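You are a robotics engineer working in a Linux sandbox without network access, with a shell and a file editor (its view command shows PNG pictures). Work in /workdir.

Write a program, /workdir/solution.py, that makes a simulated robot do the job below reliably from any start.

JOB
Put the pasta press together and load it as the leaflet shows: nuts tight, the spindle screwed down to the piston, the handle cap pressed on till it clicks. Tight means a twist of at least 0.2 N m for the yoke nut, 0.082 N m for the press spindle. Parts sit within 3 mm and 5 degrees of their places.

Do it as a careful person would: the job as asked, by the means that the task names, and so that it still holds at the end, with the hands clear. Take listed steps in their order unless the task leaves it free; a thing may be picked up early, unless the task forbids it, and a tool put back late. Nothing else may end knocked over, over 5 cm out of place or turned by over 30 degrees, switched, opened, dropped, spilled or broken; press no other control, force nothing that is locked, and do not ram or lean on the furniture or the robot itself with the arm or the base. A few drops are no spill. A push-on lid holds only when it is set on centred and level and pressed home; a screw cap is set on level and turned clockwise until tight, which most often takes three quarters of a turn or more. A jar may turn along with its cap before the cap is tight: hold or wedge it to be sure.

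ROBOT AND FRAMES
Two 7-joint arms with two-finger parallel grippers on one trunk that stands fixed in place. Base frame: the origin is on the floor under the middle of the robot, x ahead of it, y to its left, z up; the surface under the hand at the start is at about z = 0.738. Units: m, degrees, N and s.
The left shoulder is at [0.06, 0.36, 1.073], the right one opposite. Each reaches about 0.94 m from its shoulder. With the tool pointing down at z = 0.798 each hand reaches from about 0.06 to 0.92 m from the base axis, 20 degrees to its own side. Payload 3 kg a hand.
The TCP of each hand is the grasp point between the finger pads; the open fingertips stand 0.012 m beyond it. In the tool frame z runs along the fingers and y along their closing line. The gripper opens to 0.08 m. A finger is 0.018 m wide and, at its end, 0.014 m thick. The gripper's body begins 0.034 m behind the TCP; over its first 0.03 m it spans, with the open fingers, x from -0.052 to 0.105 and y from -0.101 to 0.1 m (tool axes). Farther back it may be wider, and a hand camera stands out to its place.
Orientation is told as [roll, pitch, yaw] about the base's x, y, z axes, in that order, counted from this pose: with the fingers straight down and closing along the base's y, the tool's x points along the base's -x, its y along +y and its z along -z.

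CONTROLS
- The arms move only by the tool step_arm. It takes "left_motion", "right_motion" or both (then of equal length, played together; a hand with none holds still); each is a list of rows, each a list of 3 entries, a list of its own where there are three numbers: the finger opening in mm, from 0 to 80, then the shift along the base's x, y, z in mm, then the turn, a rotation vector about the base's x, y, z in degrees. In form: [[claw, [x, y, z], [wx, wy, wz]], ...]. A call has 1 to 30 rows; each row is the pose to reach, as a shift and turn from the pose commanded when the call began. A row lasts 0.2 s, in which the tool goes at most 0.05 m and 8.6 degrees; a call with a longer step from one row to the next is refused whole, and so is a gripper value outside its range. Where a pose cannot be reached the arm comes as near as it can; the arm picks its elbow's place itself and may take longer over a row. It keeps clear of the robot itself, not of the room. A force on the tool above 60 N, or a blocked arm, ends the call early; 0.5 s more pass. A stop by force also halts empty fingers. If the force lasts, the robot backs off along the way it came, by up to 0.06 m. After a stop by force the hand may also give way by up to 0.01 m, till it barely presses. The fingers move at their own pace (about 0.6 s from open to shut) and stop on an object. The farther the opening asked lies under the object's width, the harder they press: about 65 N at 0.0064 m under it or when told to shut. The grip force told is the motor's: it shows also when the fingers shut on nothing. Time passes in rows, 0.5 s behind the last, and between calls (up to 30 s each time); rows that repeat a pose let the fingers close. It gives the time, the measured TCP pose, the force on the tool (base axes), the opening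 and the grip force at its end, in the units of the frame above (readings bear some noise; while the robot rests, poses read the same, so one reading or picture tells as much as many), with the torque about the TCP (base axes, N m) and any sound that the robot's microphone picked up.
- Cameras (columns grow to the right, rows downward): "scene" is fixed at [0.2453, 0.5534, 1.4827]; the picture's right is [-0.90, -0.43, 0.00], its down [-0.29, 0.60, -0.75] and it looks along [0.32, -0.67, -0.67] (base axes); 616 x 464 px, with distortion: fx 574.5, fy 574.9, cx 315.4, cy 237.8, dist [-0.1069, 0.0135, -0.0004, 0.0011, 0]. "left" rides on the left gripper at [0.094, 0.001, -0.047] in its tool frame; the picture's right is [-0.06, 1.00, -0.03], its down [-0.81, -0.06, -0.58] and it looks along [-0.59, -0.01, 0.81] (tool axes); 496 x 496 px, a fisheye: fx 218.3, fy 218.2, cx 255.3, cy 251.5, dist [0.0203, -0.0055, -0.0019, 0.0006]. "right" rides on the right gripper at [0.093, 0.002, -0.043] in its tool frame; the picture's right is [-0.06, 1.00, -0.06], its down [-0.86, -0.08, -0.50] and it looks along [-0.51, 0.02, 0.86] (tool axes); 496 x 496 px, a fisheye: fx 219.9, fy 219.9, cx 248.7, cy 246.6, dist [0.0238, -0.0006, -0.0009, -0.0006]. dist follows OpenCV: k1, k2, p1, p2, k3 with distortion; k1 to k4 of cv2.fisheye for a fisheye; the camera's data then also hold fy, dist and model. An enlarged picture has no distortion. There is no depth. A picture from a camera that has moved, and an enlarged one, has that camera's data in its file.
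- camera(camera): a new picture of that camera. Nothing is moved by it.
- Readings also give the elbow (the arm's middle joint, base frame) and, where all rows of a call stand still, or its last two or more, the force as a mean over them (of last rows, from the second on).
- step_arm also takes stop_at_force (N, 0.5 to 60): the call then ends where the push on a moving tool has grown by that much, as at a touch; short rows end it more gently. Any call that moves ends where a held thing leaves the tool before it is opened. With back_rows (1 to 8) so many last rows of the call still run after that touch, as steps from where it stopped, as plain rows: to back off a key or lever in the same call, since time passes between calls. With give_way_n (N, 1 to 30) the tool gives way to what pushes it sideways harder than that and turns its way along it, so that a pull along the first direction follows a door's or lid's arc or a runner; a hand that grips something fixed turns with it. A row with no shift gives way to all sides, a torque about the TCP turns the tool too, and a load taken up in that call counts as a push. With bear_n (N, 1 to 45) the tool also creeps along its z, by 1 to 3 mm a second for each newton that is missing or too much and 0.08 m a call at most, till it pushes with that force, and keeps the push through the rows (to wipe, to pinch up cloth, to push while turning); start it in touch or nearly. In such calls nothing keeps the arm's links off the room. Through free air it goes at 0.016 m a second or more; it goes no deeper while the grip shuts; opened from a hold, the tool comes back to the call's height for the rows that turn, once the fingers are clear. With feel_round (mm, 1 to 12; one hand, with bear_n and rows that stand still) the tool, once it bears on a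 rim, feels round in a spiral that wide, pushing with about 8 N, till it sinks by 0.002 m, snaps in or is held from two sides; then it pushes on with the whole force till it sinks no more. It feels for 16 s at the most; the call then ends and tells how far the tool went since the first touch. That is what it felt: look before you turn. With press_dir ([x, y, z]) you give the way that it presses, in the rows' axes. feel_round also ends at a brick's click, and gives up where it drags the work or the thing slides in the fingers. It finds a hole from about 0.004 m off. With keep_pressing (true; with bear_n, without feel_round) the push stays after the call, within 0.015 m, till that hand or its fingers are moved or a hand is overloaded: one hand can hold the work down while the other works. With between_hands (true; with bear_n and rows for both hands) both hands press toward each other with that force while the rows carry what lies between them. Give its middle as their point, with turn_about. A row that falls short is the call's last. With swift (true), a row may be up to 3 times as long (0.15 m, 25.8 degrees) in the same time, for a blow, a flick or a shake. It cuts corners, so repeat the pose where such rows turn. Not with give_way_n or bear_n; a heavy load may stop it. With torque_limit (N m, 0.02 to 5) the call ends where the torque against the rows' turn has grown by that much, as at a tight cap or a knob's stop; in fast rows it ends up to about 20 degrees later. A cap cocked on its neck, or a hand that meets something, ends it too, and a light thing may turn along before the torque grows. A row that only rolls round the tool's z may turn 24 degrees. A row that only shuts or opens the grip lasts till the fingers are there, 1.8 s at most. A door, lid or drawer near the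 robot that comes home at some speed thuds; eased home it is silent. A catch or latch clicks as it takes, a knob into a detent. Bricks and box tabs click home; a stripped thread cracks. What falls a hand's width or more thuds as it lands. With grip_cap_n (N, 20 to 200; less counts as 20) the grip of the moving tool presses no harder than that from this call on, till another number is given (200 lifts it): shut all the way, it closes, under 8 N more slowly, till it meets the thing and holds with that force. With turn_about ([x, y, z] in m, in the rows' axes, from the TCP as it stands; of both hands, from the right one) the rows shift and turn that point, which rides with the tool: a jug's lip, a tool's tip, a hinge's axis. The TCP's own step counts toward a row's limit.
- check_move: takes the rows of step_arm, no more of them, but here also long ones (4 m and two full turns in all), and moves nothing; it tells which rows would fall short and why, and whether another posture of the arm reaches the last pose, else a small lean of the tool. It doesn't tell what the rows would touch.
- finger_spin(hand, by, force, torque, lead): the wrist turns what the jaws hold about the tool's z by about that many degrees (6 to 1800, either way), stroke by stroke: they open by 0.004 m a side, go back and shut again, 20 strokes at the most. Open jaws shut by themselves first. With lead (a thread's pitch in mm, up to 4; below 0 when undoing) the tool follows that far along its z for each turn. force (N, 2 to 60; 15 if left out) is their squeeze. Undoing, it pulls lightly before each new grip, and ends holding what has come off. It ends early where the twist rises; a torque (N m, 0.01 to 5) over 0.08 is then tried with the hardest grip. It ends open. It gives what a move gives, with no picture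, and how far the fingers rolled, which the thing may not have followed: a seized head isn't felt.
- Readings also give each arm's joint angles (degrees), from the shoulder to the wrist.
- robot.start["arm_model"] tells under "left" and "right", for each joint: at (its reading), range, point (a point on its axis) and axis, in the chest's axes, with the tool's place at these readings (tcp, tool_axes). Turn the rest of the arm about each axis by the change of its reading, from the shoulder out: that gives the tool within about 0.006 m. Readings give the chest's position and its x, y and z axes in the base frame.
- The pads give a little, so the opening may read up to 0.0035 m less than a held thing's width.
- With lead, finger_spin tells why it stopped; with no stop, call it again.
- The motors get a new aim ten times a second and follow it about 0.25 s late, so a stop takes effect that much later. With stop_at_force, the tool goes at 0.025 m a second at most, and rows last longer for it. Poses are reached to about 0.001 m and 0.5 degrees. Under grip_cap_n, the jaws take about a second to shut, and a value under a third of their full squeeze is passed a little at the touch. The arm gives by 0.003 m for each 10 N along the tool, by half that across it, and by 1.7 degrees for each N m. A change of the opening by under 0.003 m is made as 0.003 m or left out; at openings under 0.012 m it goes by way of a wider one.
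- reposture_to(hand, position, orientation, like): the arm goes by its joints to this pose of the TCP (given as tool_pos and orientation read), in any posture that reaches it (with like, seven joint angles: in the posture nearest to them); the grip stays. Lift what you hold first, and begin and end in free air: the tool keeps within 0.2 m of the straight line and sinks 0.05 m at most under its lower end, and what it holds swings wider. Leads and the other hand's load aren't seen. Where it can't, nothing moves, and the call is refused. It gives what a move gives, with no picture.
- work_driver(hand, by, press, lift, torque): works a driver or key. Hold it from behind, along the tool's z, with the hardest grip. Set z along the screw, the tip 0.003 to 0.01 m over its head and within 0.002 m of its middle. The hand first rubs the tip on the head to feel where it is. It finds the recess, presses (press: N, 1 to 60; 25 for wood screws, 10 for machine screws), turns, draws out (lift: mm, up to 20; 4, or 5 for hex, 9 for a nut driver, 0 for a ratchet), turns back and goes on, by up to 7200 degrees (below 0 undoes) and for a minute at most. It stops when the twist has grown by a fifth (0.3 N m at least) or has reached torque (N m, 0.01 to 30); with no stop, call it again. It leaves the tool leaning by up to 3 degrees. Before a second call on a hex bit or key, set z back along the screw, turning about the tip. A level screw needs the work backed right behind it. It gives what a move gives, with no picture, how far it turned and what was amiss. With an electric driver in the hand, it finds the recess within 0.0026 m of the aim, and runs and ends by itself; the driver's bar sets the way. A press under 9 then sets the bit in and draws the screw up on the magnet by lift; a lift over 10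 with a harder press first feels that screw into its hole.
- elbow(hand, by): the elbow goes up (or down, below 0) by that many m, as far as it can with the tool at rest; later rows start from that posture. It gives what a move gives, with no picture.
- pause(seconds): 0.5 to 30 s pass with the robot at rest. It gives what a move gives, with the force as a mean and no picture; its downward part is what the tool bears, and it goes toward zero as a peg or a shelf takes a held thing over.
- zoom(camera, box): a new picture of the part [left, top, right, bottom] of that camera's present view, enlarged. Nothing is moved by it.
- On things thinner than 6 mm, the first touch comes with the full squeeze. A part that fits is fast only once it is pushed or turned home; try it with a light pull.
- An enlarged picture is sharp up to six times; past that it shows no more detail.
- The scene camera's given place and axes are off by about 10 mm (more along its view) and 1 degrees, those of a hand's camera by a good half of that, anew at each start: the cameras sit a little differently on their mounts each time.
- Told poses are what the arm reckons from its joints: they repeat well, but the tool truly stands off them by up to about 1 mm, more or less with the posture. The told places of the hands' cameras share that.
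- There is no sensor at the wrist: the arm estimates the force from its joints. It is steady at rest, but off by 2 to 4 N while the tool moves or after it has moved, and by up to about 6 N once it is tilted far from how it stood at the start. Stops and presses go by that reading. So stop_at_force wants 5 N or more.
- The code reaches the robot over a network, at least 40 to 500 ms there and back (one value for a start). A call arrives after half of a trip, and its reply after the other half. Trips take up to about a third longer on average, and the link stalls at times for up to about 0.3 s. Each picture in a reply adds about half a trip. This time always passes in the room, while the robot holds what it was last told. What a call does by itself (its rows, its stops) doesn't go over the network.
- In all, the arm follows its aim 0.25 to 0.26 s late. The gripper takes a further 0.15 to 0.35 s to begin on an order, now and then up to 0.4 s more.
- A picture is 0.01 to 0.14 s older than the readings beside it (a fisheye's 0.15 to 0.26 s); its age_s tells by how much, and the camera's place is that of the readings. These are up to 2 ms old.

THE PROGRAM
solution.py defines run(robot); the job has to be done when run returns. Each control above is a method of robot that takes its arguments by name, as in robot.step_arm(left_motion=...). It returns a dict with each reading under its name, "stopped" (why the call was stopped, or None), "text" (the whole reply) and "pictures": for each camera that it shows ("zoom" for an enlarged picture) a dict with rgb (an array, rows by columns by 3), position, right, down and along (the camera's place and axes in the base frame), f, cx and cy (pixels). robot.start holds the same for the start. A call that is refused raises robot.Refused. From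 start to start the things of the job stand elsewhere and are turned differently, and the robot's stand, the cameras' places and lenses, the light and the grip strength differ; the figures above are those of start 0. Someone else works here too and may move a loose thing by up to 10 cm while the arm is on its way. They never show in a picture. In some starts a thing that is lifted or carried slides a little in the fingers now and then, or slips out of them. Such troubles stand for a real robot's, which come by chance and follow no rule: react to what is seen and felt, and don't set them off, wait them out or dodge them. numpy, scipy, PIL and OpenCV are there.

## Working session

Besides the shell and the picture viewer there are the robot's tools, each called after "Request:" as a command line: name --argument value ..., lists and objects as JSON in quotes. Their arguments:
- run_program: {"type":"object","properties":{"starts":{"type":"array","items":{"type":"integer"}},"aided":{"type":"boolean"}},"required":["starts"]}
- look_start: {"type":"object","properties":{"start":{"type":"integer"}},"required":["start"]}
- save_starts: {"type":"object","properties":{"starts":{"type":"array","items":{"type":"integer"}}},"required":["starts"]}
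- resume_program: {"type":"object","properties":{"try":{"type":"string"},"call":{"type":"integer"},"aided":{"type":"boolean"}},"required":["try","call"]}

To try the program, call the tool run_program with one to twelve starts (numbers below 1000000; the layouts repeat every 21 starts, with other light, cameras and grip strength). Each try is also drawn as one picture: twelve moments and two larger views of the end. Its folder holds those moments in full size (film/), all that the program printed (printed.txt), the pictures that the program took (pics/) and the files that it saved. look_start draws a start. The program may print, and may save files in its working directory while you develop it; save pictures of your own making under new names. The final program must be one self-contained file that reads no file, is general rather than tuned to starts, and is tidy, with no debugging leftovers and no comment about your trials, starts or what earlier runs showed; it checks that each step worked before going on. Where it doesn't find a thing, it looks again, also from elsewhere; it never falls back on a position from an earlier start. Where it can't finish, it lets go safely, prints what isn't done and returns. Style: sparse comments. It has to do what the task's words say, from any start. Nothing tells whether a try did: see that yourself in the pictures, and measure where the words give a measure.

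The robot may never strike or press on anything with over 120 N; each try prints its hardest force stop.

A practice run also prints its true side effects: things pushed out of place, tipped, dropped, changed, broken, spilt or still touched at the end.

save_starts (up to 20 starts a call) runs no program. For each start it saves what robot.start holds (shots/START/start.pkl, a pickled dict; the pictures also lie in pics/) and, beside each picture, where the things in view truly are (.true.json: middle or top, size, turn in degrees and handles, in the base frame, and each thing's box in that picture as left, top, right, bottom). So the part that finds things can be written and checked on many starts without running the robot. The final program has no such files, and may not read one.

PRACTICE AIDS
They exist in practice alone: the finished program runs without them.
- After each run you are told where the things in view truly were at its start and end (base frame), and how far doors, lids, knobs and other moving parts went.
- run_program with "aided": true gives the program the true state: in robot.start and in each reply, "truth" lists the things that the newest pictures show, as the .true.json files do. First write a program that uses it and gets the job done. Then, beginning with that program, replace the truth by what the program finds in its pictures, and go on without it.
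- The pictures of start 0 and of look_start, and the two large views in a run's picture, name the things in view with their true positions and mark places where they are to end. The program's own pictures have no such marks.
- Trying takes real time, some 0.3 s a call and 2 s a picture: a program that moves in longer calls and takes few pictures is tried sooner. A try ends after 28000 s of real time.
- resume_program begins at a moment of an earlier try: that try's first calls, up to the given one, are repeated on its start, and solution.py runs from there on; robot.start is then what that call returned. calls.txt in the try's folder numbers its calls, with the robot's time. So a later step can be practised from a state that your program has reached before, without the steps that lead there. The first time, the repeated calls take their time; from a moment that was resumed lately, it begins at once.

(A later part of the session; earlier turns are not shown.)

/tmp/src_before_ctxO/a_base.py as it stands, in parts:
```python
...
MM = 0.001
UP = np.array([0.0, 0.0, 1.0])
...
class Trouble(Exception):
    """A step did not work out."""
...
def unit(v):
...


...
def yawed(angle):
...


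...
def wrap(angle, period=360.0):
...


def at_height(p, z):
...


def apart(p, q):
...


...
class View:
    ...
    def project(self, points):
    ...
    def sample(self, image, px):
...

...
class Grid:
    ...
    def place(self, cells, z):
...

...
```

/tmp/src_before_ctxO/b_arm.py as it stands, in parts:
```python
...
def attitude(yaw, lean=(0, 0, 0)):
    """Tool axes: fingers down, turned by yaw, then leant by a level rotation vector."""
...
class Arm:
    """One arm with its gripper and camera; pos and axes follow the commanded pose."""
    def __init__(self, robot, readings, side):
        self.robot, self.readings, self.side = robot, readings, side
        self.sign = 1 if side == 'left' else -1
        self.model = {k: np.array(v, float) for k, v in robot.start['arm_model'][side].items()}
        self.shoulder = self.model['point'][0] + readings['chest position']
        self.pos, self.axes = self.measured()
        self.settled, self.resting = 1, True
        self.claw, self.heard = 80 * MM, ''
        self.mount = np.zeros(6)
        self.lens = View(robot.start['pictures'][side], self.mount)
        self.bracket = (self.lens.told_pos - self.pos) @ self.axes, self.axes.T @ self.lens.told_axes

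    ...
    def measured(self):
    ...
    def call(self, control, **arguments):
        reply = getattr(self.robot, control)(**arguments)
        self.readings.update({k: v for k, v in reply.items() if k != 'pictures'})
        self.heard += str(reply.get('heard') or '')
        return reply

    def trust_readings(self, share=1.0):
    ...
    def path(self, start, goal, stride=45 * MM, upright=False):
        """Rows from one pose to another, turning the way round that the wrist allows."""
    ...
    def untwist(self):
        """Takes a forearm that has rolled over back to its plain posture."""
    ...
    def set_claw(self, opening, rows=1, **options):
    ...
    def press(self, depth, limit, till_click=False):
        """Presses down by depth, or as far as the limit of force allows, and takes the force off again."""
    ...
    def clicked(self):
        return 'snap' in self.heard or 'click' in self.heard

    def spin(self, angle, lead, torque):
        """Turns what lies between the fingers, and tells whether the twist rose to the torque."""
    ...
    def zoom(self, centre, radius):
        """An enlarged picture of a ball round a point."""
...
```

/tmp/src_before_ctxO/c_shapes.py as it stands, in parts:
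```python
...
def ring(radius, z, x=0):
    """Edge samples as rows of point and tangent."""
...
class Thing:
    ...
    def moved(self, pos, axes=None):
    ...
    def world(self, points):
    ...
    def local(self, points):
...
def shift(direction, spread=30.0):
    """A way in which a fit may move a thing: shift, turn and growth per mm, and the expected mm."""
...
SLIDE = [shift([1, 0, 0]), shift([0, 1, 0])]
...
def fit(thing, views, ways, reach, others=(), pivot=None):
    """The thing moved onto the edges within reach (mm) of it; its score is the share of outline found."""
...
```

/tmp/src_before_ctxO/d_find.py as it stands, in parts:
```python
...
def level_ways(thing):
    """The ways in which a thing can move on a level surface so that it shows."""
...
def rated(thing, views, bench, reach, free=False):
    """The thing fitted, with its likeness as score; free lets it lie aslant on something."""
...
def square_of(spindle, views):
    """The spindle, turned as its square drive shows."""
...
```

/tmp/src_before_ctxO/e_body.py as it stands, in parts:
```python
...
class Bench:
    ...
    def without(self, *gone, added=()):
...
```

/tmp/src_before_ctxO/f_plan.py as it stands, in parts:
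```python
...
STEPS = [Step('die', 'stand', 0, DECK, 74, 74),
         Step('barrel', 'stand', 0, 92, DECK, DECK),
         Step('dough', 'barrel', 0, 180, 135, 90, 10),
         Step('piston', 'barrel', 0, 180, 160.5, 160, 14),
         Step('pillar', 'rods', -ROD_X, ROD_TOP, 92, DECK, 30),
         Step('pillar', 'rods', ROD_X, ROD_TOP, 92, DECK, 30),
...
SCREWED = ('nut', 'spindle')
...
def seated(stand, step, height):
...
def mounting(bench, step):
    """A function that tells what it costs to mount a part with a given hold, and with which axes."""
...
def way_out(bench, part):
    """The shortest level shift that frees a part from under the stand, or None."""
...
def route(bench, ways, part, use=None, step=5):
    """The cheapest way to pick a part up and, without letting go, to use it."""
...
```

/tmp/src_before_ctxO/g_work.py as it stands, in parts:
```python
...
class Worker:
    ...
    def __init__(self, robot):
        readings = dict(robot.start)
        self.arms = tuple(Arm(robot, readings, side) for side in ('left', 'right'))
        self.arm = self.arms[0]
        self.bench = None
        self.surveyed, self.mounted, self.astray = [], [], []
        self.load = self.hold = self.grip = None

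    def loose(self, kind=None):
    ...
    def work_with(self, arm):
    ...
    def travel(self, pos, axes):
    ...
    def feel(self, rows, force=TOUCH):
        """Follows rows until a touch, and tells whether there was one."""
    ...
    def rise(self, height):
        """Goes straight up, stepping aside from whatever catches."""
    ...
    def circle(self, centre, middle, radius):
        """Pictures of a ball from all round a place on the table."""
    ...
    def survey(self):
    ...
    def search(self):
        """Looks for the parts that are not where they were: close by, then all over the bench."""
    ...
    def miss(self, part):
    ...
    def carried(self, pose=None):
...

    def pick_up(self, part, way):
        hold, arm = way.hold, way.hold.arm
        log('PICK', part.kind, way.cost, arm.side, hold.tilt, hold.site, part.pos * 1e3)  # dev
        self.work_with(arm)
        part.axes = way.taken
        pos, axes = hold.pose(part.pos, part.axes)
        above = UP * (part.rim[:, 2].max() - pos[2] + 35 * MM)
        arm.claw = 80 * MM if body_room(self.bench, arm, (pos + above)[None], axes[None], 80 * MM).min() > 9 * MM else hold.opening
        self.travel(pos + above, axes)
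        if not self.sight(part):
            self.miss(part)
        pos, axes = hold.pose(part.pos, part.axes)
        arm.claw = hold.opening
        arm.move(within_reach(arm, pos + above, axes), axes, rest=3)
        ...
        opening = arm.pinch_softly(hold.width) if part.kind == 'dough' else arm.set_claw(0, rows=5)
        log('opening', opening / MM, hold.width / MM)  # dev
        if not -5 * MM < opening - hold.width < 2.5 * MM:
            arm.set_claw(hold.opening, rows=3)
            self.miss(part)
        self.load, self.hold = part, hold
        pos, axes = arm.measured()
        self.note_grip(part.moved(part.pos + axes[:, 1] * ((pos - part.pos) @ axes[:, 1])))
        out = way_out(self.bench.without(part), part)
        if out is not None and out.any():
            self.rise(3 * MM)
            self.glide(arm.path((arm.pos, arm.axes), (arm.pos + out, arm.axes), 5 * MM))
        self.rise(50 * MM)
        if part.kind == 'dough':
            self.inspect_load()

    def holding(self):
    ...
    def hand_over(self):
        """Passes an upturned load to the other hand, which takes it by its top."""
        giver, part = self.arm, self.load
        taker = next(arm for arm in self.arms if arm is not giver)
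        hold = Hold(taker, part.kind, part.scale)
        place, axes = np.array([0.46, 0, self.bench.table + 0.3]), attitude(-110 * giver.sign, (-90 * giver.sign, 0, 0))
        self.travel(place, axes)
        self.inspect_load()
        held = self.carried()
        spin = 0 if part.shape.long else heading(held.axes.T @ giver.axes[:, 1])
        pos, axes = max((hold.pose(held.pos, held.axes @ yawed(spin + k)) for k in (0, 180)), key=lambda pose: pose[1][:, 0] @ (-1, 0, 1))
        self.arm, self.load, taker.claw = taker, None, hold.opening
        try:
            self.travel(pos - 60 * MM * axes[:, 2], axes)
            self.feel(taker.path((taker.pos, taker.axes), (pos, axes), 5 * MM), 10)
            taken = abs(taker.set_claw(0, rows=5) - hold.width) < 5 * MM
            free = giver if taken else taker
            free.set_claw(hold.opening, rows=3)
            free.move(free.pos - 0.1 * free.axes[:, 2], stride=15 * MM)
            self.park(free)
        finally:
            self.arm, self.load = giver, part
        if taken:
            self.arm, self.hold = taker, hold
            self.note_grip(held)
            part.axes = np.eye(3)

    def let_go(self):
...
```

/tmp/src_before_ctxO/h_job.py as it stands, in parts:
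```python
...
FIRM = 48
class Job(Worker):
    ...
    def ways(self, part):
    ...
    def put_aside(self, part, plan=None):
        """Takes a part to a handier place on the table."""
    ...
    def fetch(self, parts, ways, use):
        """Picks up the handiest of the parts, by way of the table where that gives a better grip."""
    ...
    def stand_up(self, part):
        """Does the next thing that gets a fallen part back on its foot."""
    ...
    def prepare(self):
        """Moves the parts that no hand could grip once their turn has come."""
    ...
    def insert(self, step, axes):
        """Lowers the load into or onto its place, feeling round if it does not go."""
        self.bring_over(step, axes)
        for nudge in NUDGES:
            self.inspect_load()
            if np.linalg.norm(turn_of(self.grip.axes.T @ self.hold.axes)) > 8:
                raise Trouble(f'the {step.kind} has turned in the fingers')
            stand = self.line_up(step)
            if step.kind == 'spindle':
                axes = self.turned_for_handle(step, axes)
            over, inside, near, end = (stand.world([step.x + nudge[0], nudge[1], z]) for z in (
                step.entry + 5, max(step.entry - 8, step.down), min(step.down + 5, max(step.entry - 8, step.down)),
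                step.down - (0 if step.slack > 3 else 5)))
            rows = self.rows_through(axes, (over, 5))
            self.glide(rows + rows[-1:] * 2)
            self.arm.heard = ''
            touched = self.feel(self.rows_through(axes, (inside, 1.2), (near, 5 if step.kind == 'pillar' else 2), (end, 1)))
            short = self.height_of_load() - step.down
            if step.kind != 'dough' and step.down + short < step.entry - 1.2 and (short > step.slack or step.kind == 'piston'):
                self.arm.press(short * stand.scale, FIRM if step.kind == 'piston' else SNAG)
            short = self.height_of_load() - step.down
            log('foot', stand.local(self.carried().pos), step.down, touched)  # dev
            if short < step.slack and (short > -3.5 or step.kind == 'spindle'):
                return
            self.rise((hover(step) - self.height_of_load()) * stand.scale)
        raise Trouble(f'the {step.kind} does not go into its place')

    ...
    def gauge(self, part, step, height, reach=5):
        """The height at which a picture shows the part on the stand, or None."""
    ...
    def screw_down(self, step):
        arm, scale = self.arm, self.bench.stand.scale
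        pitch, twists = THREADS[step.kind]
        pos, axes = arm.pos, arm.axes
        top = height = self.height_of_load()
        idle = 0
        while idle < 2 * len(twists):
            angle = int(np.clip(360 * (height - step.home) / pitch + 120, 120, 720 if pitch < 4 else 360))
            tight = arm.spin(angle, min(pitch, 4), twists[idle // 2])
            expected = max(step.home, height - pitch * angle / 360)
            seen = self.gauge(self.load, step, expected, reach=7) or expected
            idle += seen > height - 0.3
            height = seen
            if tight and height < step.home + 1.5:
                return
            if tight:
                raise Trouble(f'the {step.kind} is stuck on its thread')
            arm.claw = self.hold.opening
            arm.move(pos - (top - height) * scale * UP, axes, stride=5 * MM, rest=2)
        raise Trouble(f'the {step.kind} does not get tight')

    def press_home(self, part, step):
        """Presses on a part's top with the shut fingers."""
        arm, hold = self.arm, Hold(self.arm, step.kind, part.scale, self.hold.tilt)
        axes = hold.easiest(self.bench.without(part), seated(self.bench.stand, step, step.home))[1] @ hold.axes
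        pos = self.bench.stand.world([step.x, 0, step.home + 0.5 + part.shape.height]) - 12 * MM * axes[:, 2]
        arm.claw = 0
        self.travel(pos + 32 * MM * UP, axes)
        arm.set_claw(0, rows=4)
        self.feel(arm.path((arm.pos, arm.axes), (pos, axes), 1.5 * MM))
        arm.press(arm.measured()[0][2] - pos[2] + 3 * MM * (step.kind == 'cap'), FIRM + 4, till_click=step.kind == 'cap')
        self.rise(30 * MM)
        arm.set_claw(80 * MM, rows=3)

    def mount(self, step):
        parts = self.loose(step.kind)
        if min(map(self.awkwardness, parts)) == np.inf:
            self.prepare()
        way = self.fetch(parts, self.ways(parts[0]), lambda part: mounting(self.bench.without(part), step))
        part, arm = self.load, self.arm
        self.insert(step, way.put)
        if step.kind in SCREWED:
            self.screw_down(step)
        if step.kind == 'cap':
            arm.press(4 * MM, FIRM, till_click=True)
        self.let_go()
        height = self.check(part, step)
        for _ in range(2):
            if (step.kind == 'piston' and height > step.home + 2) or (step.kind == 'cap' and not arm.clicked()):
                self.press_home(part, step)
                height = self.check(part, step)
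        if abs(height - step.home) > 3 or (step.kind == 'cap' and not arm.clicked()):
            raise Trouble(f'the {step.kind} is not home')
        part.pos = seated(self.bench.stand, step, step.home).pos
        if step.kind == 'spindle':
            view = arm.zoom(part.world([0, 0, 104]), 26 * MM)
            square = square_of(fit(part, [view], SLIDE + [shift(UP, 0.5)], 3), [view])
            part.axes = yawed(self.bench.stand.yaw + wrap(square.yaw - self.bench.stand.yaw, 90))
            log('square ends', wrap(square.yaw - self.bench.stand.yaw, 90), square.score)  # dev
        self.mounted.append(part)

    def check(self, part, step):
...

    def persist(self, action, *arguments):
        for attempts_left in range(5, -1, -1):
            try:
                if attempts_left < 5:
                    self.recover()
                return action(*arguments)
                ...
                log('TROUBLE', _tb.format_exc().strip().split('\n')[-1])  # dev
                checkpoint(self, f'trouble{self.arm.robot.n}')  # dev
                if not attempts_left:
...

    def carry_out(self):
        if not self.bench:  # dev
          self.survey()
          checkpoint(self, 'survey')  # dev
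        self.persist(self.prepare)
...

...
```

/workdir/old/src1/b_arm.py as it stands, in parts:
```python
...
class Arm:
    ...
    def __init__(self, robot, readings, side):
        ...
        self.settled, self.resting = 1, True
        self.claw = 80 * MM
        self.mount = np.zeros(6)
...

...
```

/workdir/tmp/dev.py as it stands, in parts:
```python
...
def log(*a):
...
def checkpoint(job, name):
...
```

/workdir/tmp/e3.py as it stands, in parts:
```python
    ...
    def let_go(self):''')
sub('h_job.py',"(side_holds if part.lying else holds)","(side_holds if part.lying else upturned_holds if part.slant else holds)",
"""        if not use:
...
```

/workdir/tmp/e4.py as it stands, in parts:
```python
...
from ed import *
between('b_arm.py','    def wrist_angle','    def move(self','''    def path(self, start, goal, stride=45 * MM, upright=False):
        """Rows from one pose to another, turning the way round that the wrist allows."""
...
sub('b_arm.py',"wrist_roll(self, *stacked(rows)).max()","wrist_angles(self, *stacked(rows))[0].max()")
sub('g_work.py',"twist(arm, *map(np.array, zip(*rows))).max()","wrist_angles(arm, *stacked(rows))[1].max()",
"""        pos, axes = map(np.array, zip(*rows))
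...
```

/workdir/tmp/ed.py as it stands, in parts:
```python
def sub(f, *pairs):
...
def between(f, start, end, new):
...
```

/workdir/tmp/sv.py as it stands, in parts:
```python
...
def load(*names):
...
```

```bash
cd /workdir && python - <<'E'
import sys; sys.path.insert(0,'tmp')
from ed import *
sub('g_work.py', "attitude(-110 * giver.sign, (-90 * giver.sign, 0, 0))", "attitude(70 * giver.sign, (-90 * giver.sign, 0, 0))",
"""    def pick_up(self, part, way):
        hold, arm""", """    def take_hold(self, part, way):
        hold, arm""",
"""        out = way_out(self.bench.without(part), part)
        if out is not None and out.any():
            self.rise(3 * MM)""", """
    def pick_up(self, part, way):
        self.take_hold(part, way)
        arm, out = self.arm, way_out(self.bench.without(part), part)
        if out is not None and out.any():
            self.rise(3 * MM)""",
"readings = dict(robot.start)\n        self.arms = tuple(Arm(robot, readings, side)", "self.readings = dict(robot.start, sounds='')\n        self.arms = tuple(Arm(robot, self.readings, side)")
sub('b_arm.py', "self.claw, self.heard = 80 * MM, ''", "self.claw = 80 * MM",
"self.heard += str(reply.get('heard') or '')", "self.readings['sounds'] += str(reply.get('heard') or '')",
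"return 'snap' in self.heard or 'click' in self.heard", "return any(sound in self.readings['sounds'] for sound in ('snap', 'click'))")
sub('h_job.py', "self.arm.heard = ''", "self.readings['sounds'] = ''",
"""            if tight:
                raise""", """            if tight:
                arm.spin(-min(1800, int(360 * (step.entry - height) / pitch)), -min(pitch, 4), 2 * twists[0])
                raise""")
between('h_job.py', "    def press_home(", "    def persist(", '''    def press_home(self, part, step):
        """Presses on a part's top with the shut fingers."""
        way = route(self.bench.without(part), self.ways(part), seated(self.bench.stand, step, step.home))
        if way.cost == np.inf:
            raise Trouble(f'the {step.kind} cannot be pressed home')
        self.work_with(way.hold.arm)
        arm, axes = self.arm, way.taken @ way.hold.axes
        pos = self.bench.stand.world([step.x, 0, step.home + 0.5 + part.shape.height]) - 12 * MM * axes[:, 2]
        arm.claw = 0
        self.travel(pos + 32 * MM * UP, axes)
        arm.set_claw(0, rows=4)
        self.feel(arm.path((arm.pos, arm.axes), (pos, axes), 1.5 * MM))
        arm.press(arm.measured()[0][2] - pos[2] + 3 * MM * (step.kind == 'cap'), FIRM + 4, till_click=step.kind == 'cap')
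        self.rise(30 * MM)
        arm.set_claw(80 * MM, rows=3)

    def has_entered(self, part, step):
        """Whether a part is so far in its place that it need not be lifted again."""
        x, y, height = self.bench.stand.local(part.pos)
        limit = step.entry - 2 if step.kind in SCREWED + ('piston', 'cap') else step.home + 3
        return np.hypot(x - step.x, y) < 3.5 and step.home - 3 < height < limit and not part.slant

    def mount(self, step):
        parts = self.loose(step.kind)
        part = next((part for part in parts if self.has_entered(part, step)), None)
        if not part:
            if min(map(self.awkwardness, parts)) == np.inf:
                self.prepare()
            way = self.fetch(parts, self.ways(parts[0]), lambda part: mounting(self.bench.without(part), step))
            part = self.load
            self.insert(step, way.put)
            if step.kind == 'cap':
                self.arm.press(4 * MM, FIRM, till_click=True)
        elif step.kind in SCREWED:
            way = route(self.bench.without(part), self.ways(part), part, mounting(self.bench.without(part), step))
            self.take_hold(part, way._replace(taken=way.put))
        if step.kind in SCREWED:
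            self.screw_down(step)
        if self.load:
            self.let_go()
            self.check(part, step)
        for presses_left in (2, 1, 0):
            proud = self.bench.stand.local(part.pos)[2] - step.home
            if abs(proud) < (2 if step.kind == 'piston' and presses_left else 3) and (step.kind != 'cap' or self.arm.clicked()):
                break
            if step.kind not in ('piston', 'cap') or not presses_left:
                raise Trouble(f'the {step.kind} is not home')
            self.press_home(part, step)
            self.check(part, step)
        part.pos = seated(self.bench.stand, step, step.home).pos
        if step.kind == 'spindle':
            view = self.arm.zoom(part.world([0, 0, 104]), 26 * MM)
            square = square_of(fit(part, [view], SLIDE + [shift(UP, 0.5)], 3), [view])
            part.axes = yawed(self.bench.stand.yaw + wrap(square.yaw - self.bench.stand.yaw, 90))
            log('square ends', wrap(square.yaw - self.bench.stand.yaw, 90), square.score)  # dev
        self.mounted.append(part)
        if step.kind == 'barrel': self.rise(40 * MM); self.barrel_filled()  # dev
        self.readings['sounds'] = ''

    def barrel_filled(self):
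        """Whether the barrel's mouth is about as light as its wall; it is dark when empty."""
        barrel = next(part for part in self.mounted if part.kind == 'barrel')
        view = self.arm.zoom(barrel.world([0, 0, 85]), 45 * MM)
        eye = barrel.local(view.pos)
        top, wall = np.vstack([ring(radius, 80)[:, :3] for radius in (4, 9, 14)]), ring(25.4, 80)[:, :3]
        in_mouth = np.linalg.norm((top + (eye - top) * 20 / (eye[2] - 80))[:, :2], axis=1)
        shown = top[in_mouth < max(18, in_mouth.min() + 2)], wall[wall @ unit(at_height(eye, 0)) > 15]
        mouth, outside = (np.median(view.sample(view.rgb, view.project(barrel.world(p))[None])[0, :, 1]) + 8 for p in shown)
        log('mouth', mouth, outside, len(shown[0]), eye)  # dev
        return mouth > 0.5 * outside

    def check(self, part, step):
        """Notes the height at which the part sits now that it is let go."""
        stand, height = self.bench.stand, None
        if step.kind == 'dough':
            self.rise(20 * MM)
            height = self.gauge(part, step, step.down) or (self.barrel_filled() and step.home)
        else:
            for _ in range(3):
                if height := self.gauge(part, step, step.home) or self.gauge(part, step, stand.local(part.pos)[2]):
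                    break
                self.rise(25 * MM)
        if not height:
            self.miss(part)
        part.pos = stand.world([step.x, 0, height])

    # Seeing it through

    def search_place(self, part, step):
        """Looks whether a part that went astray has landed on its place."""
        bench = self.bench.without(*self.astray)
        poses = [part.moved(bench.stand.world([step.x, 0, z])) for z in np.arange(step.home, step.entry + 5, 7)]
        views = self.circle(poses[-1].pos - 0.1 * UP, (poses[0].middle + poses[-1].middle) / 2,
                            part.reach + (poses[-1].pos - poses[0].pos)[2] / 2 + 15 * MM)
        fits = [fit(pose, views, level_ways(pose) + [shift(UP)], 4, bench.things) for pose in poses]
        seen = rated(max(fits, key=lambda thing: thing.score), views, bench, 1)
        log('ON PLACE?', part.kind, bench.stand.local(seen.pos), seen.score)  # dev
        if part.kind == 'dough' and (seen.score < 0.6 or bench.stand.local(seen.pos)[2] < step.down - 15):
            seen = poses[0]
            seen.score = self.barrel_filled()
        if seen.score > 0.6:
            part.pos, part.axes = seen.pos, seen.axes
            self.astray.remove(part)

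    def recover(self):
        """Gets the hand empty and in free air, and finds what went astray."""
        arm, step = self.arm, STEPS[len(self.mounted)]
        arm.trust_readings()
        arm.untwist()
        if self.load and not self.holding():
            lost = self.carried()
            self.load.pos, self.load.axes = lost.pos, yawed(lost.yaw)
            self.astray.append(self.load)
            self.load = None
        if self.load:
            self.put_aside(self.load)
        self.rise(60 * MM)
        if not self.bench:
            return
        for part in list(self.astray):
            if part.kind == step.kind and apart(part.pos, self.bench.stand.world([step.x, 0, 0])) < 25 * MM:
                self.search_place(part, step)
        self.search()
        for _ in range(12):
            if fallen := [part for part in self.loose() if part.slant]:
                self.stand_up(min(fallen, key=self.awkwardness))
        if fallen:
            raise Trouble(f'the {fallen[0].kind} cannot be stood up')

''')
sub('h_job.py', "          self.survey()\n", "          self.persist(self.survey)\n", "checkpoint(self, f'trouble{self.arm.robot.n}')  # dev", "self.bench and checkpoint(self, f'trouble{self.arm.robot.n}')  # dev")
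sub('/workdir/tmp/build', "s/^          self.survey()/        self.survey()/", "s/^          self.persist(self.survey)/        self.persist(self.survey)/")
E
tmp/build
```

```text
(no output)
```

Request:
run_program --starts '[0,9,14,16,20,5,6,7,10,13,15,19]'

```text
start 0: the program ran to its end; ended at 438 s after 235 calls; force stops 0; side effects: none; picture: runs/039_start0/film.png
truly, at the start (base frame, m): bronze die middle [0.435, -0.278, 0.746], turned -30.0 degrees; press barrel middle [0.579, 0.185, 0.786], turned -174.0 degrees; roll of stiff dough middle [0.646, 0.06, 0.772], turned -68.0 degrees; press piston middle [0.572, 0.09, 0.756], turned 117.0 degrees; press pillar middle [0.779, -0.213, 0.813], turned 164.0 degrees; press pillar middle [0.744, -0.232, 0.813], turned -150.0 degrees; press yoke middle [0.559, -0.045, 0.75], turned 168.0 degrees; press handle middle [0.77, 0.089, 0.746], turned -94.0 degrees; yoke nut middle [0.618, -0.354, 0.746], turned -31.0 degrees; yoke nut middle [0.504, -0.141, 0.746], turned 124.0 degrees; press spindle middle [0.667, -0.283, 0.809], turned -27.0 degrees; sauce pot lid middle [0.544, 0.328, 0.752], turned -34.0 degrees
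truly, at the end (base frame, m): bronze die middle [0.435, -0.278, 0.746], turned -30.0 degrees; press barrel middle [0.579, 0.185, 0.786], turned -174.0 degrees; roll of stiff dough middle [0.646, 0.06, 0.772], turned -68.0 degrees; press piston middle [0.572, 0.09, 0.756], turned 117.0 degrees; press pillar middle [0.441, 0.065, 0.801], turned -112.0 degrees; press pillar middle [0.744, -0.232, 0.813], turned -150.0 degrees; press yoke middle [0.559, -0.045, 0.75], turned 168.0 degrees; press handle middle [0.77, 0.089, 0.746], turned -94.0 degrees; yoke nut middle [0.618, -0.354, 0.746], turned -31.0 degrees; yoke nut middle [0.504, -0.141, 0.746], turned 124.0 degrees; press spindle middle [0.667, -0.283, 0.809], turned -27.0 degrees; handle cap middle [0.8, 0.051, 0.747], turned 146.0 degrees
Not done: die, barrel, dough, piston, pillar, pillar, yoke, nut, nut, spindle, handle, cap; the left arm was stopped on its way.

start 9: the program ran to its end; ended at 1755 s after 772 calls; force stops 0; side effects: none; picture: runs/039_start9/film.png
truly, at the start (base frame, m): bronze die middle [0.668, 0.237, 0.743], turned -71.0 degrees; press barrel middle [0.726, 0.135, 0.785], turned 119.0 degrees; roll of stiff dough middle [0.726, 0.019, 0.77], turned 125.0 degrees; press piston middle [0.723, 0.26, 0.754], turned 117.0 degrees; press pillar middle [0.756, -0.071, 0.813], turned 55.0 degrees; press pillar middle [0.775, -0.138, 0.813], turned 162.0 degrees; press yoke middle [0.742, 0.391, 0.748], turned 83.0 degrees; press handle middle [0.558, 0.039, 0.743], turned -90.0 degrees; yoke nut middle [0.452, 0.271, 0.743], turned 78.0 degrees; yoke nut middle [0.688, -0.134, 0.743], turned -114.0 degrees; press spindle middle [0.798, -0.168, 0.808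], turned -150.0 degrees; handle cap middle [0.467, -0.095, 0.745], turned -168.0 degrees; sauce pot lid middle [0.523, 0.465, 0.749], turned -86.0 degrees; sauce pot middle [0.454, 0.523, 0.754], turned -127.0 degrees
truly, at the end (base frame, m): bronze die middle [0.647, 0.099, 0.817], turned 38.0 degrees; press barrel middle [0.648, 0.099, 0.865], turned -137.0 degrees; roll of stiff dough middle [0.646, 0.101, 0.86], turned 86.0 degrees; press piston middle [0.648, 0.099, 0.914], turned 16.0 degrees; press pillar middle [0.653, 0.039, 0.881], turned 68.0 degrees; press pillar middle [0.642, 0.159, 0.881], turned -107.0 degrees; press yoke middle [0.647, 0.099, 0.96], turned 94.0 degrees; press handle middle [0.647, 0.099, 1.039], turned -99.0 degrees; yoke nut middle [0.652, 0.039, 0.973], turned -78.0 degrees; yoke nut middle [0.643, 0.159, 0.973], turned 177.0 degrees; press spindle middle [0.647, 0.099, 0.995], turned -10.0 degrees; handle cap middle [0.647, 0.099, 1.057], turned -138.0 degrees; sauce pot middle [0.454, 0.523, 0.754], turned -127.0 degrees
The pasta press is put together and loaded.

start 14: the program ran to its end; ended at 1816 s after 794 calls; force stops 0; side effects: none; picture: runs/039_start14/film.png
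truly, at the start (base frame, m): bronze die middle [0.537, -0.007, 0.745], turned -8.0 degrees; press barrel middle [0.473, 0.238, 0.785], turned -26.0 degrees; roll of stiff dough middle [0.548, 0.137, 0.77], turned 26.0 degrees; press piston middle [0.407, 0.129, 0.755], turned 16.0 degrees; press pillar middle [0.732, -0.161, 0.811], turned -120.0 degrees; press pillar middle [0.691, -0.23, 0.811], turned 104.0 degrees; press yoke middle [0.734, 0.209, 0.75], turned 35.0 degrees; press handle middle [0.643, -0.223, 0.745], turned -114.0 degrees; yoke nut middle [0.434, -0.144, 0.745], turned -77.0 degrees; press spindle middle [0.693, -0.281, 0.807], turned -162.0 degrees; handle cap middle [0.843, -0.213, 0.747], turned 11.0 degrees; sauce pot lid middle [0.663, 0.405, 0.751], turned -88.0 degrees; sauce pot middle [0.592, 0.484, 0.758], turned -121.0 degrees; hard cheese cube middle [0.785, 0.351, 0.758], turned -80.0 degrees; hard cheese cube middle [0.778, 0.399, 0.758], turned -88.0 degrees; hard cheese cube middle [0.771, 0.447, 0.758], turned -78.0 degrees
truly, at the end (base frame, m): bronze die middle [0.674, 0.021, 0.815], turned -106.0 degrees; press barrel middle [0.675, 0.021, 0.86], turned -14.0 degrees; roll of stiff dough middle [0.673, 0.022, 0.855], turned 43.0 degrees; press piston middle [0.675, 0.021, 0.907], turned -11.0 degrees; press pillar middle [0.682, 0.078, 0.875], turned -151.0 degrees; press pillar middle [0.667, -0.035, 0.875], turned 95.0 degrees; press yoke middle [0.674, 0.022, 0.95], turned -98.0 degrees; press handle middle [0.674, 0.022, 1.025], turned -135.0 degrees; yoke nut middle [0.666, -0.035, 0.962], turned 163.0 degrees; yoke nut middle [0.681, 0.078, 0.962], turned -54.0 degrees; press spindle middle [0.674, 0.022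, 0.983], turned -45.0 degrees; handle cap middle [0.674, 0.022, 1.042], turned 39.0 degrees
The pasta press is put together and loaded.

start 16: the program ran to its end; ended at 1638 s after 646 calls; force stops 0; side effects: none; picture: runs/039_start16/film.png
truly, at the start (base frame, m): bronze die middle [0.543, -0.089, 0.745], turned -133.0 degrees; press barrel middle [0.832, -0.176, 0.786], turned 93.0 degrees; roll of stiff dough middle [0.639, 0.018, 0.771], turned -82.0 degrees; press piston middle [0.54, 0.085, 0.756], turned 168.0 degrees; press pillar middle [0.794, -0.346, 0.813], turned 88.0 degrees; press pillar middle [0.79, -0.388, 0.813], turned -4.0 degrees; press yoke middle [0.767, 0.05, 0.75], turned 56.0 degrees; press handle middle [0.456, -0.291, 0.745], turned -73.0 degrees; yoke nut middle [0.835, -0.242, 0.745], turned 52.0 degrees; yoke nut middle [0.619, -0.154, 0.745], turned -161.0 degrees; press spindle middle [0.796, -0.469, 0.808], turned 66.0 degrees; handle cap middle [0.569, -0.3, 0.747], turned 164.0 degrees
truly, at the end (base frame, m): bronze die middle [0.713, -0.165, 0.817], turned 11.0 degrees; press barrel middle [0.713, -0.165, 0.863], turned 16.0 degrees; roll of stiff dough middle [0.714, -0.164, 0.858], turned -121.0 degrees; press piston middle [0.713, -0.165, 0.91], turned 112.0 degrees; press pillar middle [0.702, -0.222, 0.878], turned 63.0 degrees; press pillar middle [0.724, -0.11, 0.878], turned 15.0 degrees; press yoke middle [0.713, -0.166, 0.954], turned 79.0 degrees; press handle middle [0.713, -0.166, 1.03], turned -122.0 degrees; yoke nut middle [0.724, -0.109, 0.967], turned 154.0 degrees; yoke nut middle [0.702, -0.222, 0.967], turned 55.0 degrees; press spindle middle [0.713, -0.166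, 0.988], turned 148.0 degrees; handle cap middle [0.713, -0.166, 1.048], turned 178.0 degrees
The pasta press is put together and loaded.

start 20: the program ran to its end; ended at 1643 s after 630 calls; force stops 0; side effects: press handle is still touched; picture: runs/039_start20/film.png
truly, at the start (base frame, m): bronze die middle [0.559, -0.355, 0.742], turned 4.0 degrees; press barrel middle [0.803, -0.183, 0.781], turned -100.0 degrees; roll of stiff dough middle [0.822, -0.092, 0.767], turned -104.0 degrees; press piston middle [0.59, -0.047, 0.753], turned 139.0 degrees; press pillar middle [0.793, -0.259, 0.807], turned 146.0 degrees; press pillar middle [0.785, -0.299, 0.807], turned -103.0 degrees; press yoke middle [0.466, -0.337, 0.747], turned 83.0 degrees; press handle middle [0.862, 0.047, 0.742], turned 68.0 degrees; yoke nut middle [0.517, -0.171, 0.742], turned 26.0 degrees; yoke nut middle [0.644, -0.405, 0.742], turned -65.0 degrees; press spindle middle [0.765, -0.378, 0.803], turned -16.0 degrees; handle cap middle [0.731, -0.018, 0.744], turned -139.0 degrees; sauce pot lid middle [0.678, 0.14, 0.749], turned -136.0 degrees; hard cheese cube middle [0.817, 0.142, 0.755], turned -91.0 degrees
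truly, at the end (base frame, m): bronze die middle [0.735, -0.175, 0.811], turned 35.0 degrees; press barrel middle [0.735, -0.175, 0.856], turned 121.0 degrees; roll of stiff dough middle [0.734, -0.175, 0.851], turned 123.0 degrees; press piston middle [0.736, -0.175, 0.901], turned -150.0 degrees; press pillar middle [0.744, -0.12, 0.871], turned 95.0 degrees; press pillar middle [0.727, -0.231, 0.871], turned -134.0 degrees; press yoke middle [0.735, -0.175, 0.944], turned 81.0 degrees; press handle middle [0.5, -0.085, 0.743], turned 90.0 degrees; yoke nut middle [0.745, -0.12, 0.956], turned -120.0 degrees; yoke nut middle [0.726, -0.23, 0.956], turned 169.0 degrees; press spindle middle [0.735, -0.175, 0.977], turned 54.0 degrees; handle cap middle [0.731, -0.018, 0.744], turned -139.0 degrees; sauce pot lid middle [0.678, 0.14, 0.749], turned -136.0 degrees; peg board middle [0.784, -0.326, 0.754], turned -110.0 degrees; hard cheese cube middle [0.816, 0.142, 0.755], turned -91.0 degrees
Not done: handle, cap; the handle cannot be moved.
The hands are not clear; the handle cannot be moved.

start 5: the program ran to its end; ended at 2115 s after 1038 calls; force stops 0; side effects: none; picture: runs/039_start5/film.png
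truly, at the start (base frame, m): bronze die middle [0.565, 0.15, 0.739], turned -96.0 degrees; press barrel middle [0.628, 0.238, 0.779], turned -11.0 degrees; roll of stiff dough middle [0.715, 0.262, 0.765], turned -151.0 degrees; press piston middle [0.852, 0.395, 0.749], turned 54.0 degrees; press pillar middle [0.748, -0.057, 0.806], turned -134.0 degrees; press pillar middle [0.761, -0.09, 0.806], turned -18.0 degrees; press yoke middle [0.783, 0.174, 0.743], turned -98.0 degrees; press handle middle [0.571, -0.027, 0.739], turned -130.0 degrees; yoke nut middle [0.841, 0.037, 0.739], turned 82.0 degrees; yoke nut middle [0.838, -0.171, 0.739], turned 42.0 degrees; press spindle middle [0.765, -0.141, 0.802], turned -44.0 degrees; handle cap middle [0.648, -0.245, 0.741], turned -119.0 degrees; peg board middle [0.762, -0.109, 0.751], turned -89.0 degrees; sauce pot lid middle [0.554, 0.443, 0.745], turned -68.0 degrees; hard cheese cube middle [0.669, 0.419, 0.751], turned -92.0 degrees; sauce pot middle [0.54, 0.528, 0.752], turned -110.0 degrees
truly, at the end (base frame, m): bronze die middle [0.703, 0.096, 0.81], turned -157.0 degrees; press barrel middle [0.703, 0.095, 0.856], turned 28.0 degrees; roll of stiff dough middle [0.703, 0.094, 0.852], turned -61.0 degrees; press piston middle [0.704, 0.095, 0.904], turned -31.0 degrees; press pillar middle [0.708, 0.038, 0.872], turned -131.0 degrees; press pillar middle [0.698, 0.154, 0.872], turned -12.0 degrees; press yoke middle [0.703, 0.095, 0.948], turned 94.0 degrees; press handle middle [0.702, 0.095, 1.024], turned 59.0 degrees; yoke nut middle [0.708, 0.038, 0.961], turned -82.0 degrees; yoke nut middle [0.698, 0.154, 0.961], turned -58.0 degrees; press spindle middle [0.703, 0.095, 0.982], turned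 -122.0 degrees; handle cap middle [0.703, 0.095, 1.042], turned -124.0 degrees
The pasta press is put together and loaded.

start 6: the program ran to its end; ended at 1863 s after 806 calls; force stops 0; side effects: none; picture: runs/039_start6/film.png
truly, at the start (base frame, m): bronze die middle [0.545, 0.331, 0.741], turned 157.0 degrees; press barrel middle [0.519, 0.224, 0.782], turned -1.0 degrees; roll of stiff dough middle [0.391, 0.381, 0.767], turned -79.0 degrees; press piston middle [0.657, 0.353, 0.751], turned -71.0 degrees; press pillar middle [0.679, -0.052, 0.81], turned 91.0 degrees; press pillar middle [0.666, -0.09, 0.81], turned 4.0 degrees; press yoke middle [0.536, -0.119, 0.746], turned -96.0 degrees; press handle middle [0.749, 0.337, 0.741], turned 77.0 degrees; yoke nut middle [0.532, 0.145, 0.741], turned 1.0 degrees; yoke nut middle [0.733, 0.095, 0.741], turned 101.0 degrees; press spindle middle [0.678, -0.158, 0.805], turned -33.0 degrees; sauce pot lid middle [0.547, 0.49, 0.747], turned -130.0 degrees; hard cheese cube middle [0.698, 0.471, 0.752], turned -71.0 degrees; hard cheese cube middle [0.684, 0.516, 0.752], turned -79.0 degrees; cheese board middle [0.684, 0.516, 0.737], turned -73.0 degrees; hard cheese cube middle [0.67, 0.562, 0.752], turned -69.0 degrees
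truly, at the end (base frame, m): bronze die middle [0.637, 0.148, 0.814], turned 119.0 degrees; press barrel middle [0.638, 0.147, 0.861], turned -7.0 degrees; roll of stiff dough middle [0.637, 0.147, 0.856], turned -85.0 degrees; press piston middle [0.638, 0.147, 0.91], turned -63.0 degrees; press pillar middle [0.638, 0.207, 0.877], turned 142.0 degrees; press pillar middle [0.635, 0.088, 0.877], turned 41.0 degrees; press yoke middle [0.637, 0.147, 0.955], turned -91.0 degrees; press handle middle [0.637, 0.147, 1.033], turned -66.0 degrees; yoke nut middle [0.638, 0.207, 0.967], turned 7.0 degrees; yoke nut middle [0.635, 0.089, 0.967], turned 28.0 degrees; press spindle middle [0.637, 0.147, 0.989], turned 113.0 degrees; handle cap middle [0.637, 0.147, 1.051], turned 169.0 degrees; sauce pot middle [0.487, 0.594, 0.754], turned -75.0 degrees
The pasta press is put together and loaded.

start 7: the program ran to its end; ended at 1629 s after 729 calls; force stops 0; side effects: none; picture: runs/039_start7/film.png
truly, at the start (base frame, m): bronze die middle [0.807, -0.349, 0.739], turned 169.0 degrees; press barrel middle [0.577, 0.144, 0.78], turned 1.0 degrees; roll of stiff dough middle [0.556, 0.295, 0.765], turned 64.0 degrees; press piston middle [0.616, 0.035, 0.75], turned 144.0 degrees; press pillar middle [0.762, -0.282, 0.808], turned 163.0 degrees; press pillar middle [0.72, -0.294, 0.808], turned -87.0 degrees; press yoke middle [0.579, -0.331, 0.744], turned -99.0 degrees; press handle middle [0.776, -0.04, 0.739], turned -119.0 degrees; yoke nut middle [0.604, -0.114, 0.739], turned 9.0 degrees; yoke nut middle [0.462, -0.143, 0.739], turned 149.0 degrees; press spindle middle [0.691, -0.352, 0.803], turned -74.0 degrees; handle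 cap middle [0.519, -0.089, 0.741], turned -32.0 degrees; peg board middle [0.73, -0.308, 0.752], turned -131.0 degrees
truly, at the end (base frame, m): bronze die middle [0.7, -0.067, 0.812], turned 62.0 degrees; press barrel middle [0.7, -0.068, 0.859], turned -50.0 degrees; roll of stiff dough middle [0.701, -0.066, 0.854], turned 104.0 degrees; press piston middle [0.701, -0.068, 0.907], turned 152.0 degrees; press pillar middle [0.711, -0.01, 0.874], turned 161.0 degrees; press pillar middle [0.688, -0.125, 0.874], turned -44.0 degrees; press yoke middle [0.7, -0.067, 0.952], turned -102.0 degrees; press handle middle [0.7, -0.067, 1.029], turned -126.0 degrees; yoke nut middle [0.712, -0.01, 0.964], turned -170.0 degrees; yoke nut middle [0.688, -0.125, 0.964], turned 150.0 degrees; press spindle middle [0.7, -0.067, 0.986], turned -36.0 degrees; handle cap middle [0.7, -0.067, 1.047], turned -4.0 degrees
The pasta press is put together and loaded.

start 10: the program ran to its end; ended at 541 s after 289 calls; force stops 0; side effects: none; picture: runs/039_start10/film.png
truly, at the start (base frame, m): bronze die middle [0.57, 0.17, 0.751], turned -105.0 degrees; press barrel middle [0.485, 0.045, 0.79], turned -133.0 degrees; roll of stiff dough middle [0.69, 0.122, 0.776], turned -60.0 degrees; press piston middle [0.674, 0.215, 0.761], turned -59.0 degrees; press pillar middle [0.696, -0.25, 0.817], turned -47.0 degrees; press pillar middle [0.736, -0.32, 0.817], turned -103.0 degrees; press yoke middle [0.804, 0.167, 0.755], turned -105.0 degrees; press handle middle [0.742, -0.084, 0.751], turned -104.0 degrees; yoke nut middle [0.782, -0.41, 0.751], turned -146.0 degrees; yoke nut middle [0.619, -0.094, 0.751], turned 1.0 degrees; press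 spindle middle [0.719, -0.375, 0.813], turned -168.0 degrees; handle cap middle [0.529, -0.207, 0.753], turned -72.0 degrees; sauce pot middle [0.605, 0.414, 0.763], turned -52.0 degrees; sauce pot lid middle [0.622, 0.315, 0.757], turned -53.0 degrees; hard cheese cube middle [0.744, 0.37, 0.763], turned -56.0 degrees; hard cheese cube middle [0.768, 0.33, 0.763], turned -66.0 degrees
truly, at the end (base frame, m): bronze die middle [0.57, 0.17, 0.751], turned -105.0 degrees; press barrel middle [0.485, 0.045, 0.79], turned -133.0 degrees; roll of stiff dough middle [0.401, -0.252, 0.776], turned -100.0 degrees; press piston middle [0.674, 0.215, 0.761], turned -59.0 degrees; press pillar middle [0.739, -0.208, 0.751], turned -78.0 degrees; press pillar middle [0.479, -0.093, 0.806], turned -108.0 degrees; press yoke middle [0.461, 0.307, 0.755], turned -60.0 degrees; press handle middle [0.742, -0.084, 0.751], turned -104.0 degrees; yoke nut middle [0.782, -0.41, 0.751], turned -146.0 degrees; yoke nut middle [0.597, -0.118, 0.751], turned -7.0 degrees; press spindle middle [0.719, -0.375, 0.813], turned -168.0 degrees; handle cap middle [0.529, -0.207, 0.753], turned -72.0 degrees
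Not done: die, barrel, dough, piston, pillar, pillar, yoke, nut, nut, spindle, handle, cap; the pillar cannot be moved.

start 13: the program ran to its end; ended at 1131 s after 657 calls; force stops 0; side effects: press pillar1 is still touched; picture: runs/039_start13/film.png
truly, at the start (base frame, m): bronze die middle [0.687, 0.236, 0.754], turned -37.0 degrees; press barrel middle [0.851, 0.462, 0.794], turned 26.0 degrees; roll of stiff dough middle [0.846, 0.273, 0.78], turned 102.0 degrees; press piston middle [0.764, 0.026, 0.765], turned 47.0 degrees; press pillar middle [0.812, -0.029, 0.82], turned 80.0 degrees; press pillar middle [0.811, -0.115, 0.82], turned -138.0 degrees; press yoke middle [0.635, 0.354, 0.759], turned -135.0 degrees; press handle middle [0.555, -0.051, 0.754], turned -67.0 degrees; yoke nut middle [0.633, 0.155, 0.754], turned 39.0 degrees; yoke nut middle [0.829, 0.16, 0.754], turned 152.0 degrees; press spindle middle [0.823, -0.153, 0.816], turned 177.0 degrees; handle cap middle [0.557, 0.232, 0.756], turned 116.0 degrees
truly, at the end (base frame, m): bronze die middle [0.75, 0.184, 0.824], turned -48.0 degrees; press barrel middle [0.75, 0.183, 0.869], turned -46.0 degrees; roll of stiff dough middle [0.749, 0.185, 0.865], turned 93.0 degrees; press piston middle [0.75, 0.183, 0.916], turned 1.0 degrees; press pillar middle [0.812, -0.029, 0.82], turned 80.0 degrees; press pillar middle [0.522, 0.138, 0.876], turned -84.0 degrees; press yoke middle [0.635, 0.354, 0.759], turned -135.0 degrees; press handle middle [0.555, -0.051, 0.754], turned -67.0 degrees; yoke nut middle [0.633, 0.155, 0.754], turned 39.0 degrees; yoke nut middle [0.766, 0.025, 0.754], turned 127.0 degrees; press spindle middle [0.823, -0.153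, 0.816], turned 177.0 degrees; handle cap middle [0.557, 0.232, 0.756], turned 116.0 degrees; peg board middle [0.815, -0.097, 0.766], turned -82.0 degrees
Not done: pillar, pillar, yoke, nut, nut, spindle, handle, cap; the right arm was stopped on its way.
The hands are not clear; the right arm was stopped on its way.

start 15: the program ran to its end; ended at 1982 s after 872 calls; force stops 0; side effects: none; picture: runs/039_start15/film.png
truly, at the start (base frame, m): bronze die middle [0.505, -0.163, 0.751], turned -24.0 degrees; press barrel middle [0.504, 0.022, 0.792], turned 148.0 degrees; roll of stiff dough middle [0.613, 0.343, 0.778], turned 41.0 degrees; press piston middle [0.612, 0.245, 0.762], turned 18.0 degrees; press pillar middle [0.709, -0.053, 0.82], turned -122.0 degrees; press pillar middle [0.713, -0.146, 0.82], turned -57.0 degrees; press yoke middle [0.577, -0.114, 0.756], turned 166.0 degrees; press handle middle [0.47, 0.19, 0.751], turned -112.0 degrees; yoke nut middle [0.836, 0.032, 0.751], turned -167.0 degrees; yoke nut middle [0.867, -0.027, 0.751], turned 78.0 degrees; press spindle middle [0.73, -0.184, 0.815], turned 85.0 degrees; handle cap middle [0.797, 0.191, 0.753], turned 141.0 degrees; peg board middle [0.723, -0.126, 0.764], turned -83.0 degrees
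truly, at the end (base frame, m): bronze die middle [0.711, 0.093, 0.824], turned -139.0 degrees; press barrel middle [0.711, 0.092, 0.87], turned -177.0 degrees; roll of stiff dough middle [0.712, 0.092, 0.866], turned 46.0 degrees; press piston middle [0.711, 0.092, 0.918], turned 68.0 degrees; press pillar middle [0.706, 0.151, 0.886], turned -51.0 degrees; press pillar middle [0.715, 0.035, 0.886], turned -102.0 degrees; press yoke middle [0.71, 0.093, 0.963], turned 95.0 degrees; press handle middle [0.71, 0.093, 1.04], turned -70.0 degrees; yoke nut middle [0.715, 0.034, 0.976], turned -137.0 degrees; yoke nut middle [0.705, 0.151, 0.976], turned 124.0 degrees; press spindle middle [0.71, 0.093, 0.997], turned 19.0 degrees; handle cap middle [0.71, 0.093, 1.058], turned 0.0 degrees
The pasta press is put together and loaded.

start 19: the program ran to its end; ended at 1621 s after 672 calls; force stops 0; side effects: none; picture: runs/039_start19/film.png
truly, at the start (base frame, m): bronze die middle [0.759, 0.399, 0.752], turned -156.0 degrees; press barrel middle [0.457, 0.026, 0.793], turned 70.0 degrees; roll of stiff dough middle [0.622, 0.216, 0.778], turned -60.0 degrees; press piston middle [0.606, 0.304, 0.763], turned -8.0 degrees; press pillar middle [0.713, -0.154, 0.821], turned 11.0 degrees; press pillar middle [0.713, -0.207, 0.821], turned 74.0 degrees; press yoke middle [0.462, -0.205, 0.757], turned 174.0 degrees; press handle middle [0.404, 0.178, 0.752], turned -121.0 degrees; yoke nut middle [0.745, 0.05, 0.752], turned -118.0 degrees; yoke nut middle [0.561, -0.017, 0.752], turned -144.0 degrees; press spindle middle [0.689, -0.245, 0.817], turned 80.0 degrees; handle cap middle [0.537, 0.063, 0.754], turned 75.0 degrees; hard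 cheese cube middle [0.647, 0.451, 0.765], turned -62.0 degrees; hard cheese cube middle [0.621, 0.49, 0.765], turned -52.0 degrees; peg board middle [0.704, -0.187, 0.765], turned -105.0 degrees; hard cheese cube middle [0.673, 0.413, 0.765], turned -54.0 degrees
truly, at the end (base frame, m): bronze die middle [0.653, 0.062, 0.825], turned -67.0 degrees; press barrel middle [0.652, 0.062, 0.873], turned 34.0 degrees; roll of stiff dough middle [0.653, 0.062, 0.868], turned -3.0 degrees; press piston middle [0.652, 0.062, 0.922], turned 1.0 degrees; press pillar middle [0.648, 0.121, 0.889], turned 22.0 degrees; press pillar middle [0.656, 0.002, 0.889], turned 103.0 degrees; press yoke middle [0.652, 0.062, 0.967], turned -86.0 degrees; press handle middle [0.652, 0.062, 1.045], turned -64.0 degrees; yoke nut middle [0.648, 0.122, 0.98], turned 62.0 degrees; yoke nut middle [0.656, 0.003, 0.98], turned -78.0 degrees; press spindle middle [0.652, 0.062, 1.002], turned -63.0 degrees; handle cap middle [0.652, 0.062, 1.064], turned 19.0 degrees; sauce pot lid middle [0.466, 0.437, 0.758], turned -82.0 degrees; sauce pot middle [0.524, 0.546, 0.764], turned -86.0 degrees
The pasta press is put together and loaded.
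```

```bash
cd /workdir; tmp/sm 039; grep -h mouth runs/039*/log.txt | head -30
```

```text
0: !#200 left arm was stopped on its way | !#205 left arm was stopped on its way | !#209 left arm was stopped on its way | !#213 left arm was stopped on its way | !#217 left arm was stopped on its way | !#221 left arm was stopped on its way
5: !#210 die missed | found(die 4,62) | BLOCK(die#315) | BLOCK(die#316) | !#316 die missed | SLIP(barrel#487 r6 z1011.2) | thud#487 | !#487 left arm was stopped on its way | found(barrel 10,-8) | nutx2
6: SLIP(pillar#344 r9 z895.) | !#344 a part slipped out of fingers | found(pillar -1,0) | nutx3 | spindlex6
7: !#258 right arm was stopped on its way | slid(dough#326 -2,4,-1d s0.28)
9: SLIP(die#145 r5 z778.3) | !#145 a part slipped out of fingers | found(die 0,-1) | slid(dough#306 1,5,-1d s0.32) | slid(dough#312 -2,-6,-0d s0.36) | SLIP(yoke#435 r8 z786.6) | !#435 a part slipped out of fingers | found(yoke -0,-1)
10: !#192 yoke could not be set down | slid(yoke#201 1,9,0d s0.52) | SLIP(pillar#222 r7 z900.9) | !#222 a part slipped out of fingers | !#273 pillar cannot be moved | !#274 pillar cannot be moved | !#275 pillar cannot be moved | !#276 pillar cannot be moved
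13: SLIP(piston#119 r6 z855.8) | thud#119 | !#119 left arm was stopped on its way | found(piston -33,16) | !#335 die is not home | slid(die#352 -4,4,-1d s0.65) | !#360 left arm was stopped on its way | !#372 left hand is caught | !#384 left hand is caught | SLIP(pillar#507 r6 z1123.9) | thud#507 | !#507 left arm was stopped on its way | !#570 pillar missed | !#649 right arm was stopped on its way | !#651 right arm was stopped on its way | !#653 right arm was stopped on its way | !#655 right arm was stopped on its way
14: SLIP(die#217 r4 z855.5) | !#217 right arm was stopped on its way | found(die -2,3) | slid(die#282 -1,6,-0d s0.65) | !#337 barrel missed | found(barrel -21,-47)
15: SLIP(pillar#137 r8 z1019.6) | thud#137 | !#137 left arm was stopped on its way | found(pillar -18,-31) | !#208 pillar could not be set down | slid(pillar#215 4,12,0d s0.35) | SLIP(nut#297 r5 z1021.6) | thud#297 | !#297 right arm was stopped on its way | found(nut 59,-62)
16: 
19: 
20: slid(handle#609 -4,-8,-1d s0.24) | !#610 handle could not be set down | slid(handle#619 -1,-4,1d s0.38) | !#620 handle could not be set down | slid(handle#629 -2,-6,0d s0.59) | !#630 handle could not be set down | !#630 handle cannot be moved | !#630 handle cannot be moved | !#630 handle cannot be moved
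mouth 15.0 70.0 53 [-93.05   3.49 231.09]
mouth 66.0 82.0 35 [-79.    70.01 199.85]
mouth 10.0 73.0 48 [-93.1    8.38 208.18]
mouth 58.0 63.0 50 [-93.39   1.18 213.68]
mouth 13.0 97.5 48 [-99.29   6.47 221.79]
mouth 71.5 96.0 50 [-98.93  -3.31 226.57]
mouth 14.0 95.0 50 [-93.23   2.84 214.76]
mouth 74.0 99.0 53 [-88.43  17.94 224.94]
mouth 11.0 74.0 48 [-87.96  -6.59 202.06]
mouth 54.0 66.0 47 [  2.53  99.89 217.29]
mouth 13.0 103.0 44 [-97.17   2.89 209.44]
mouth 83.0 103.0 54 [-86.44  25.51 229.49]
mouth 15.0 97.0 52 [-86.56   3.72 212.8 ]
mouth 87.0 103.0 52 [-87.2   -4.13 216.27]
mouth 13.0 91.0 50 [-99.32  -0.14 220.29]
mouth 71.0 79.0 50 [-98.64  -8.74 227.86]
mouth 12.0 81.0 49 [-93.3   -7.31 216.42]
mouth 66.5 84.5 48 [ 15.94  92.93 212.12]
mouth 11.0 89.0 38 [-104.86    1.56  208.17]
mouth 78.0 83.0 37 [ 87.66 -34.18 187.34]
```

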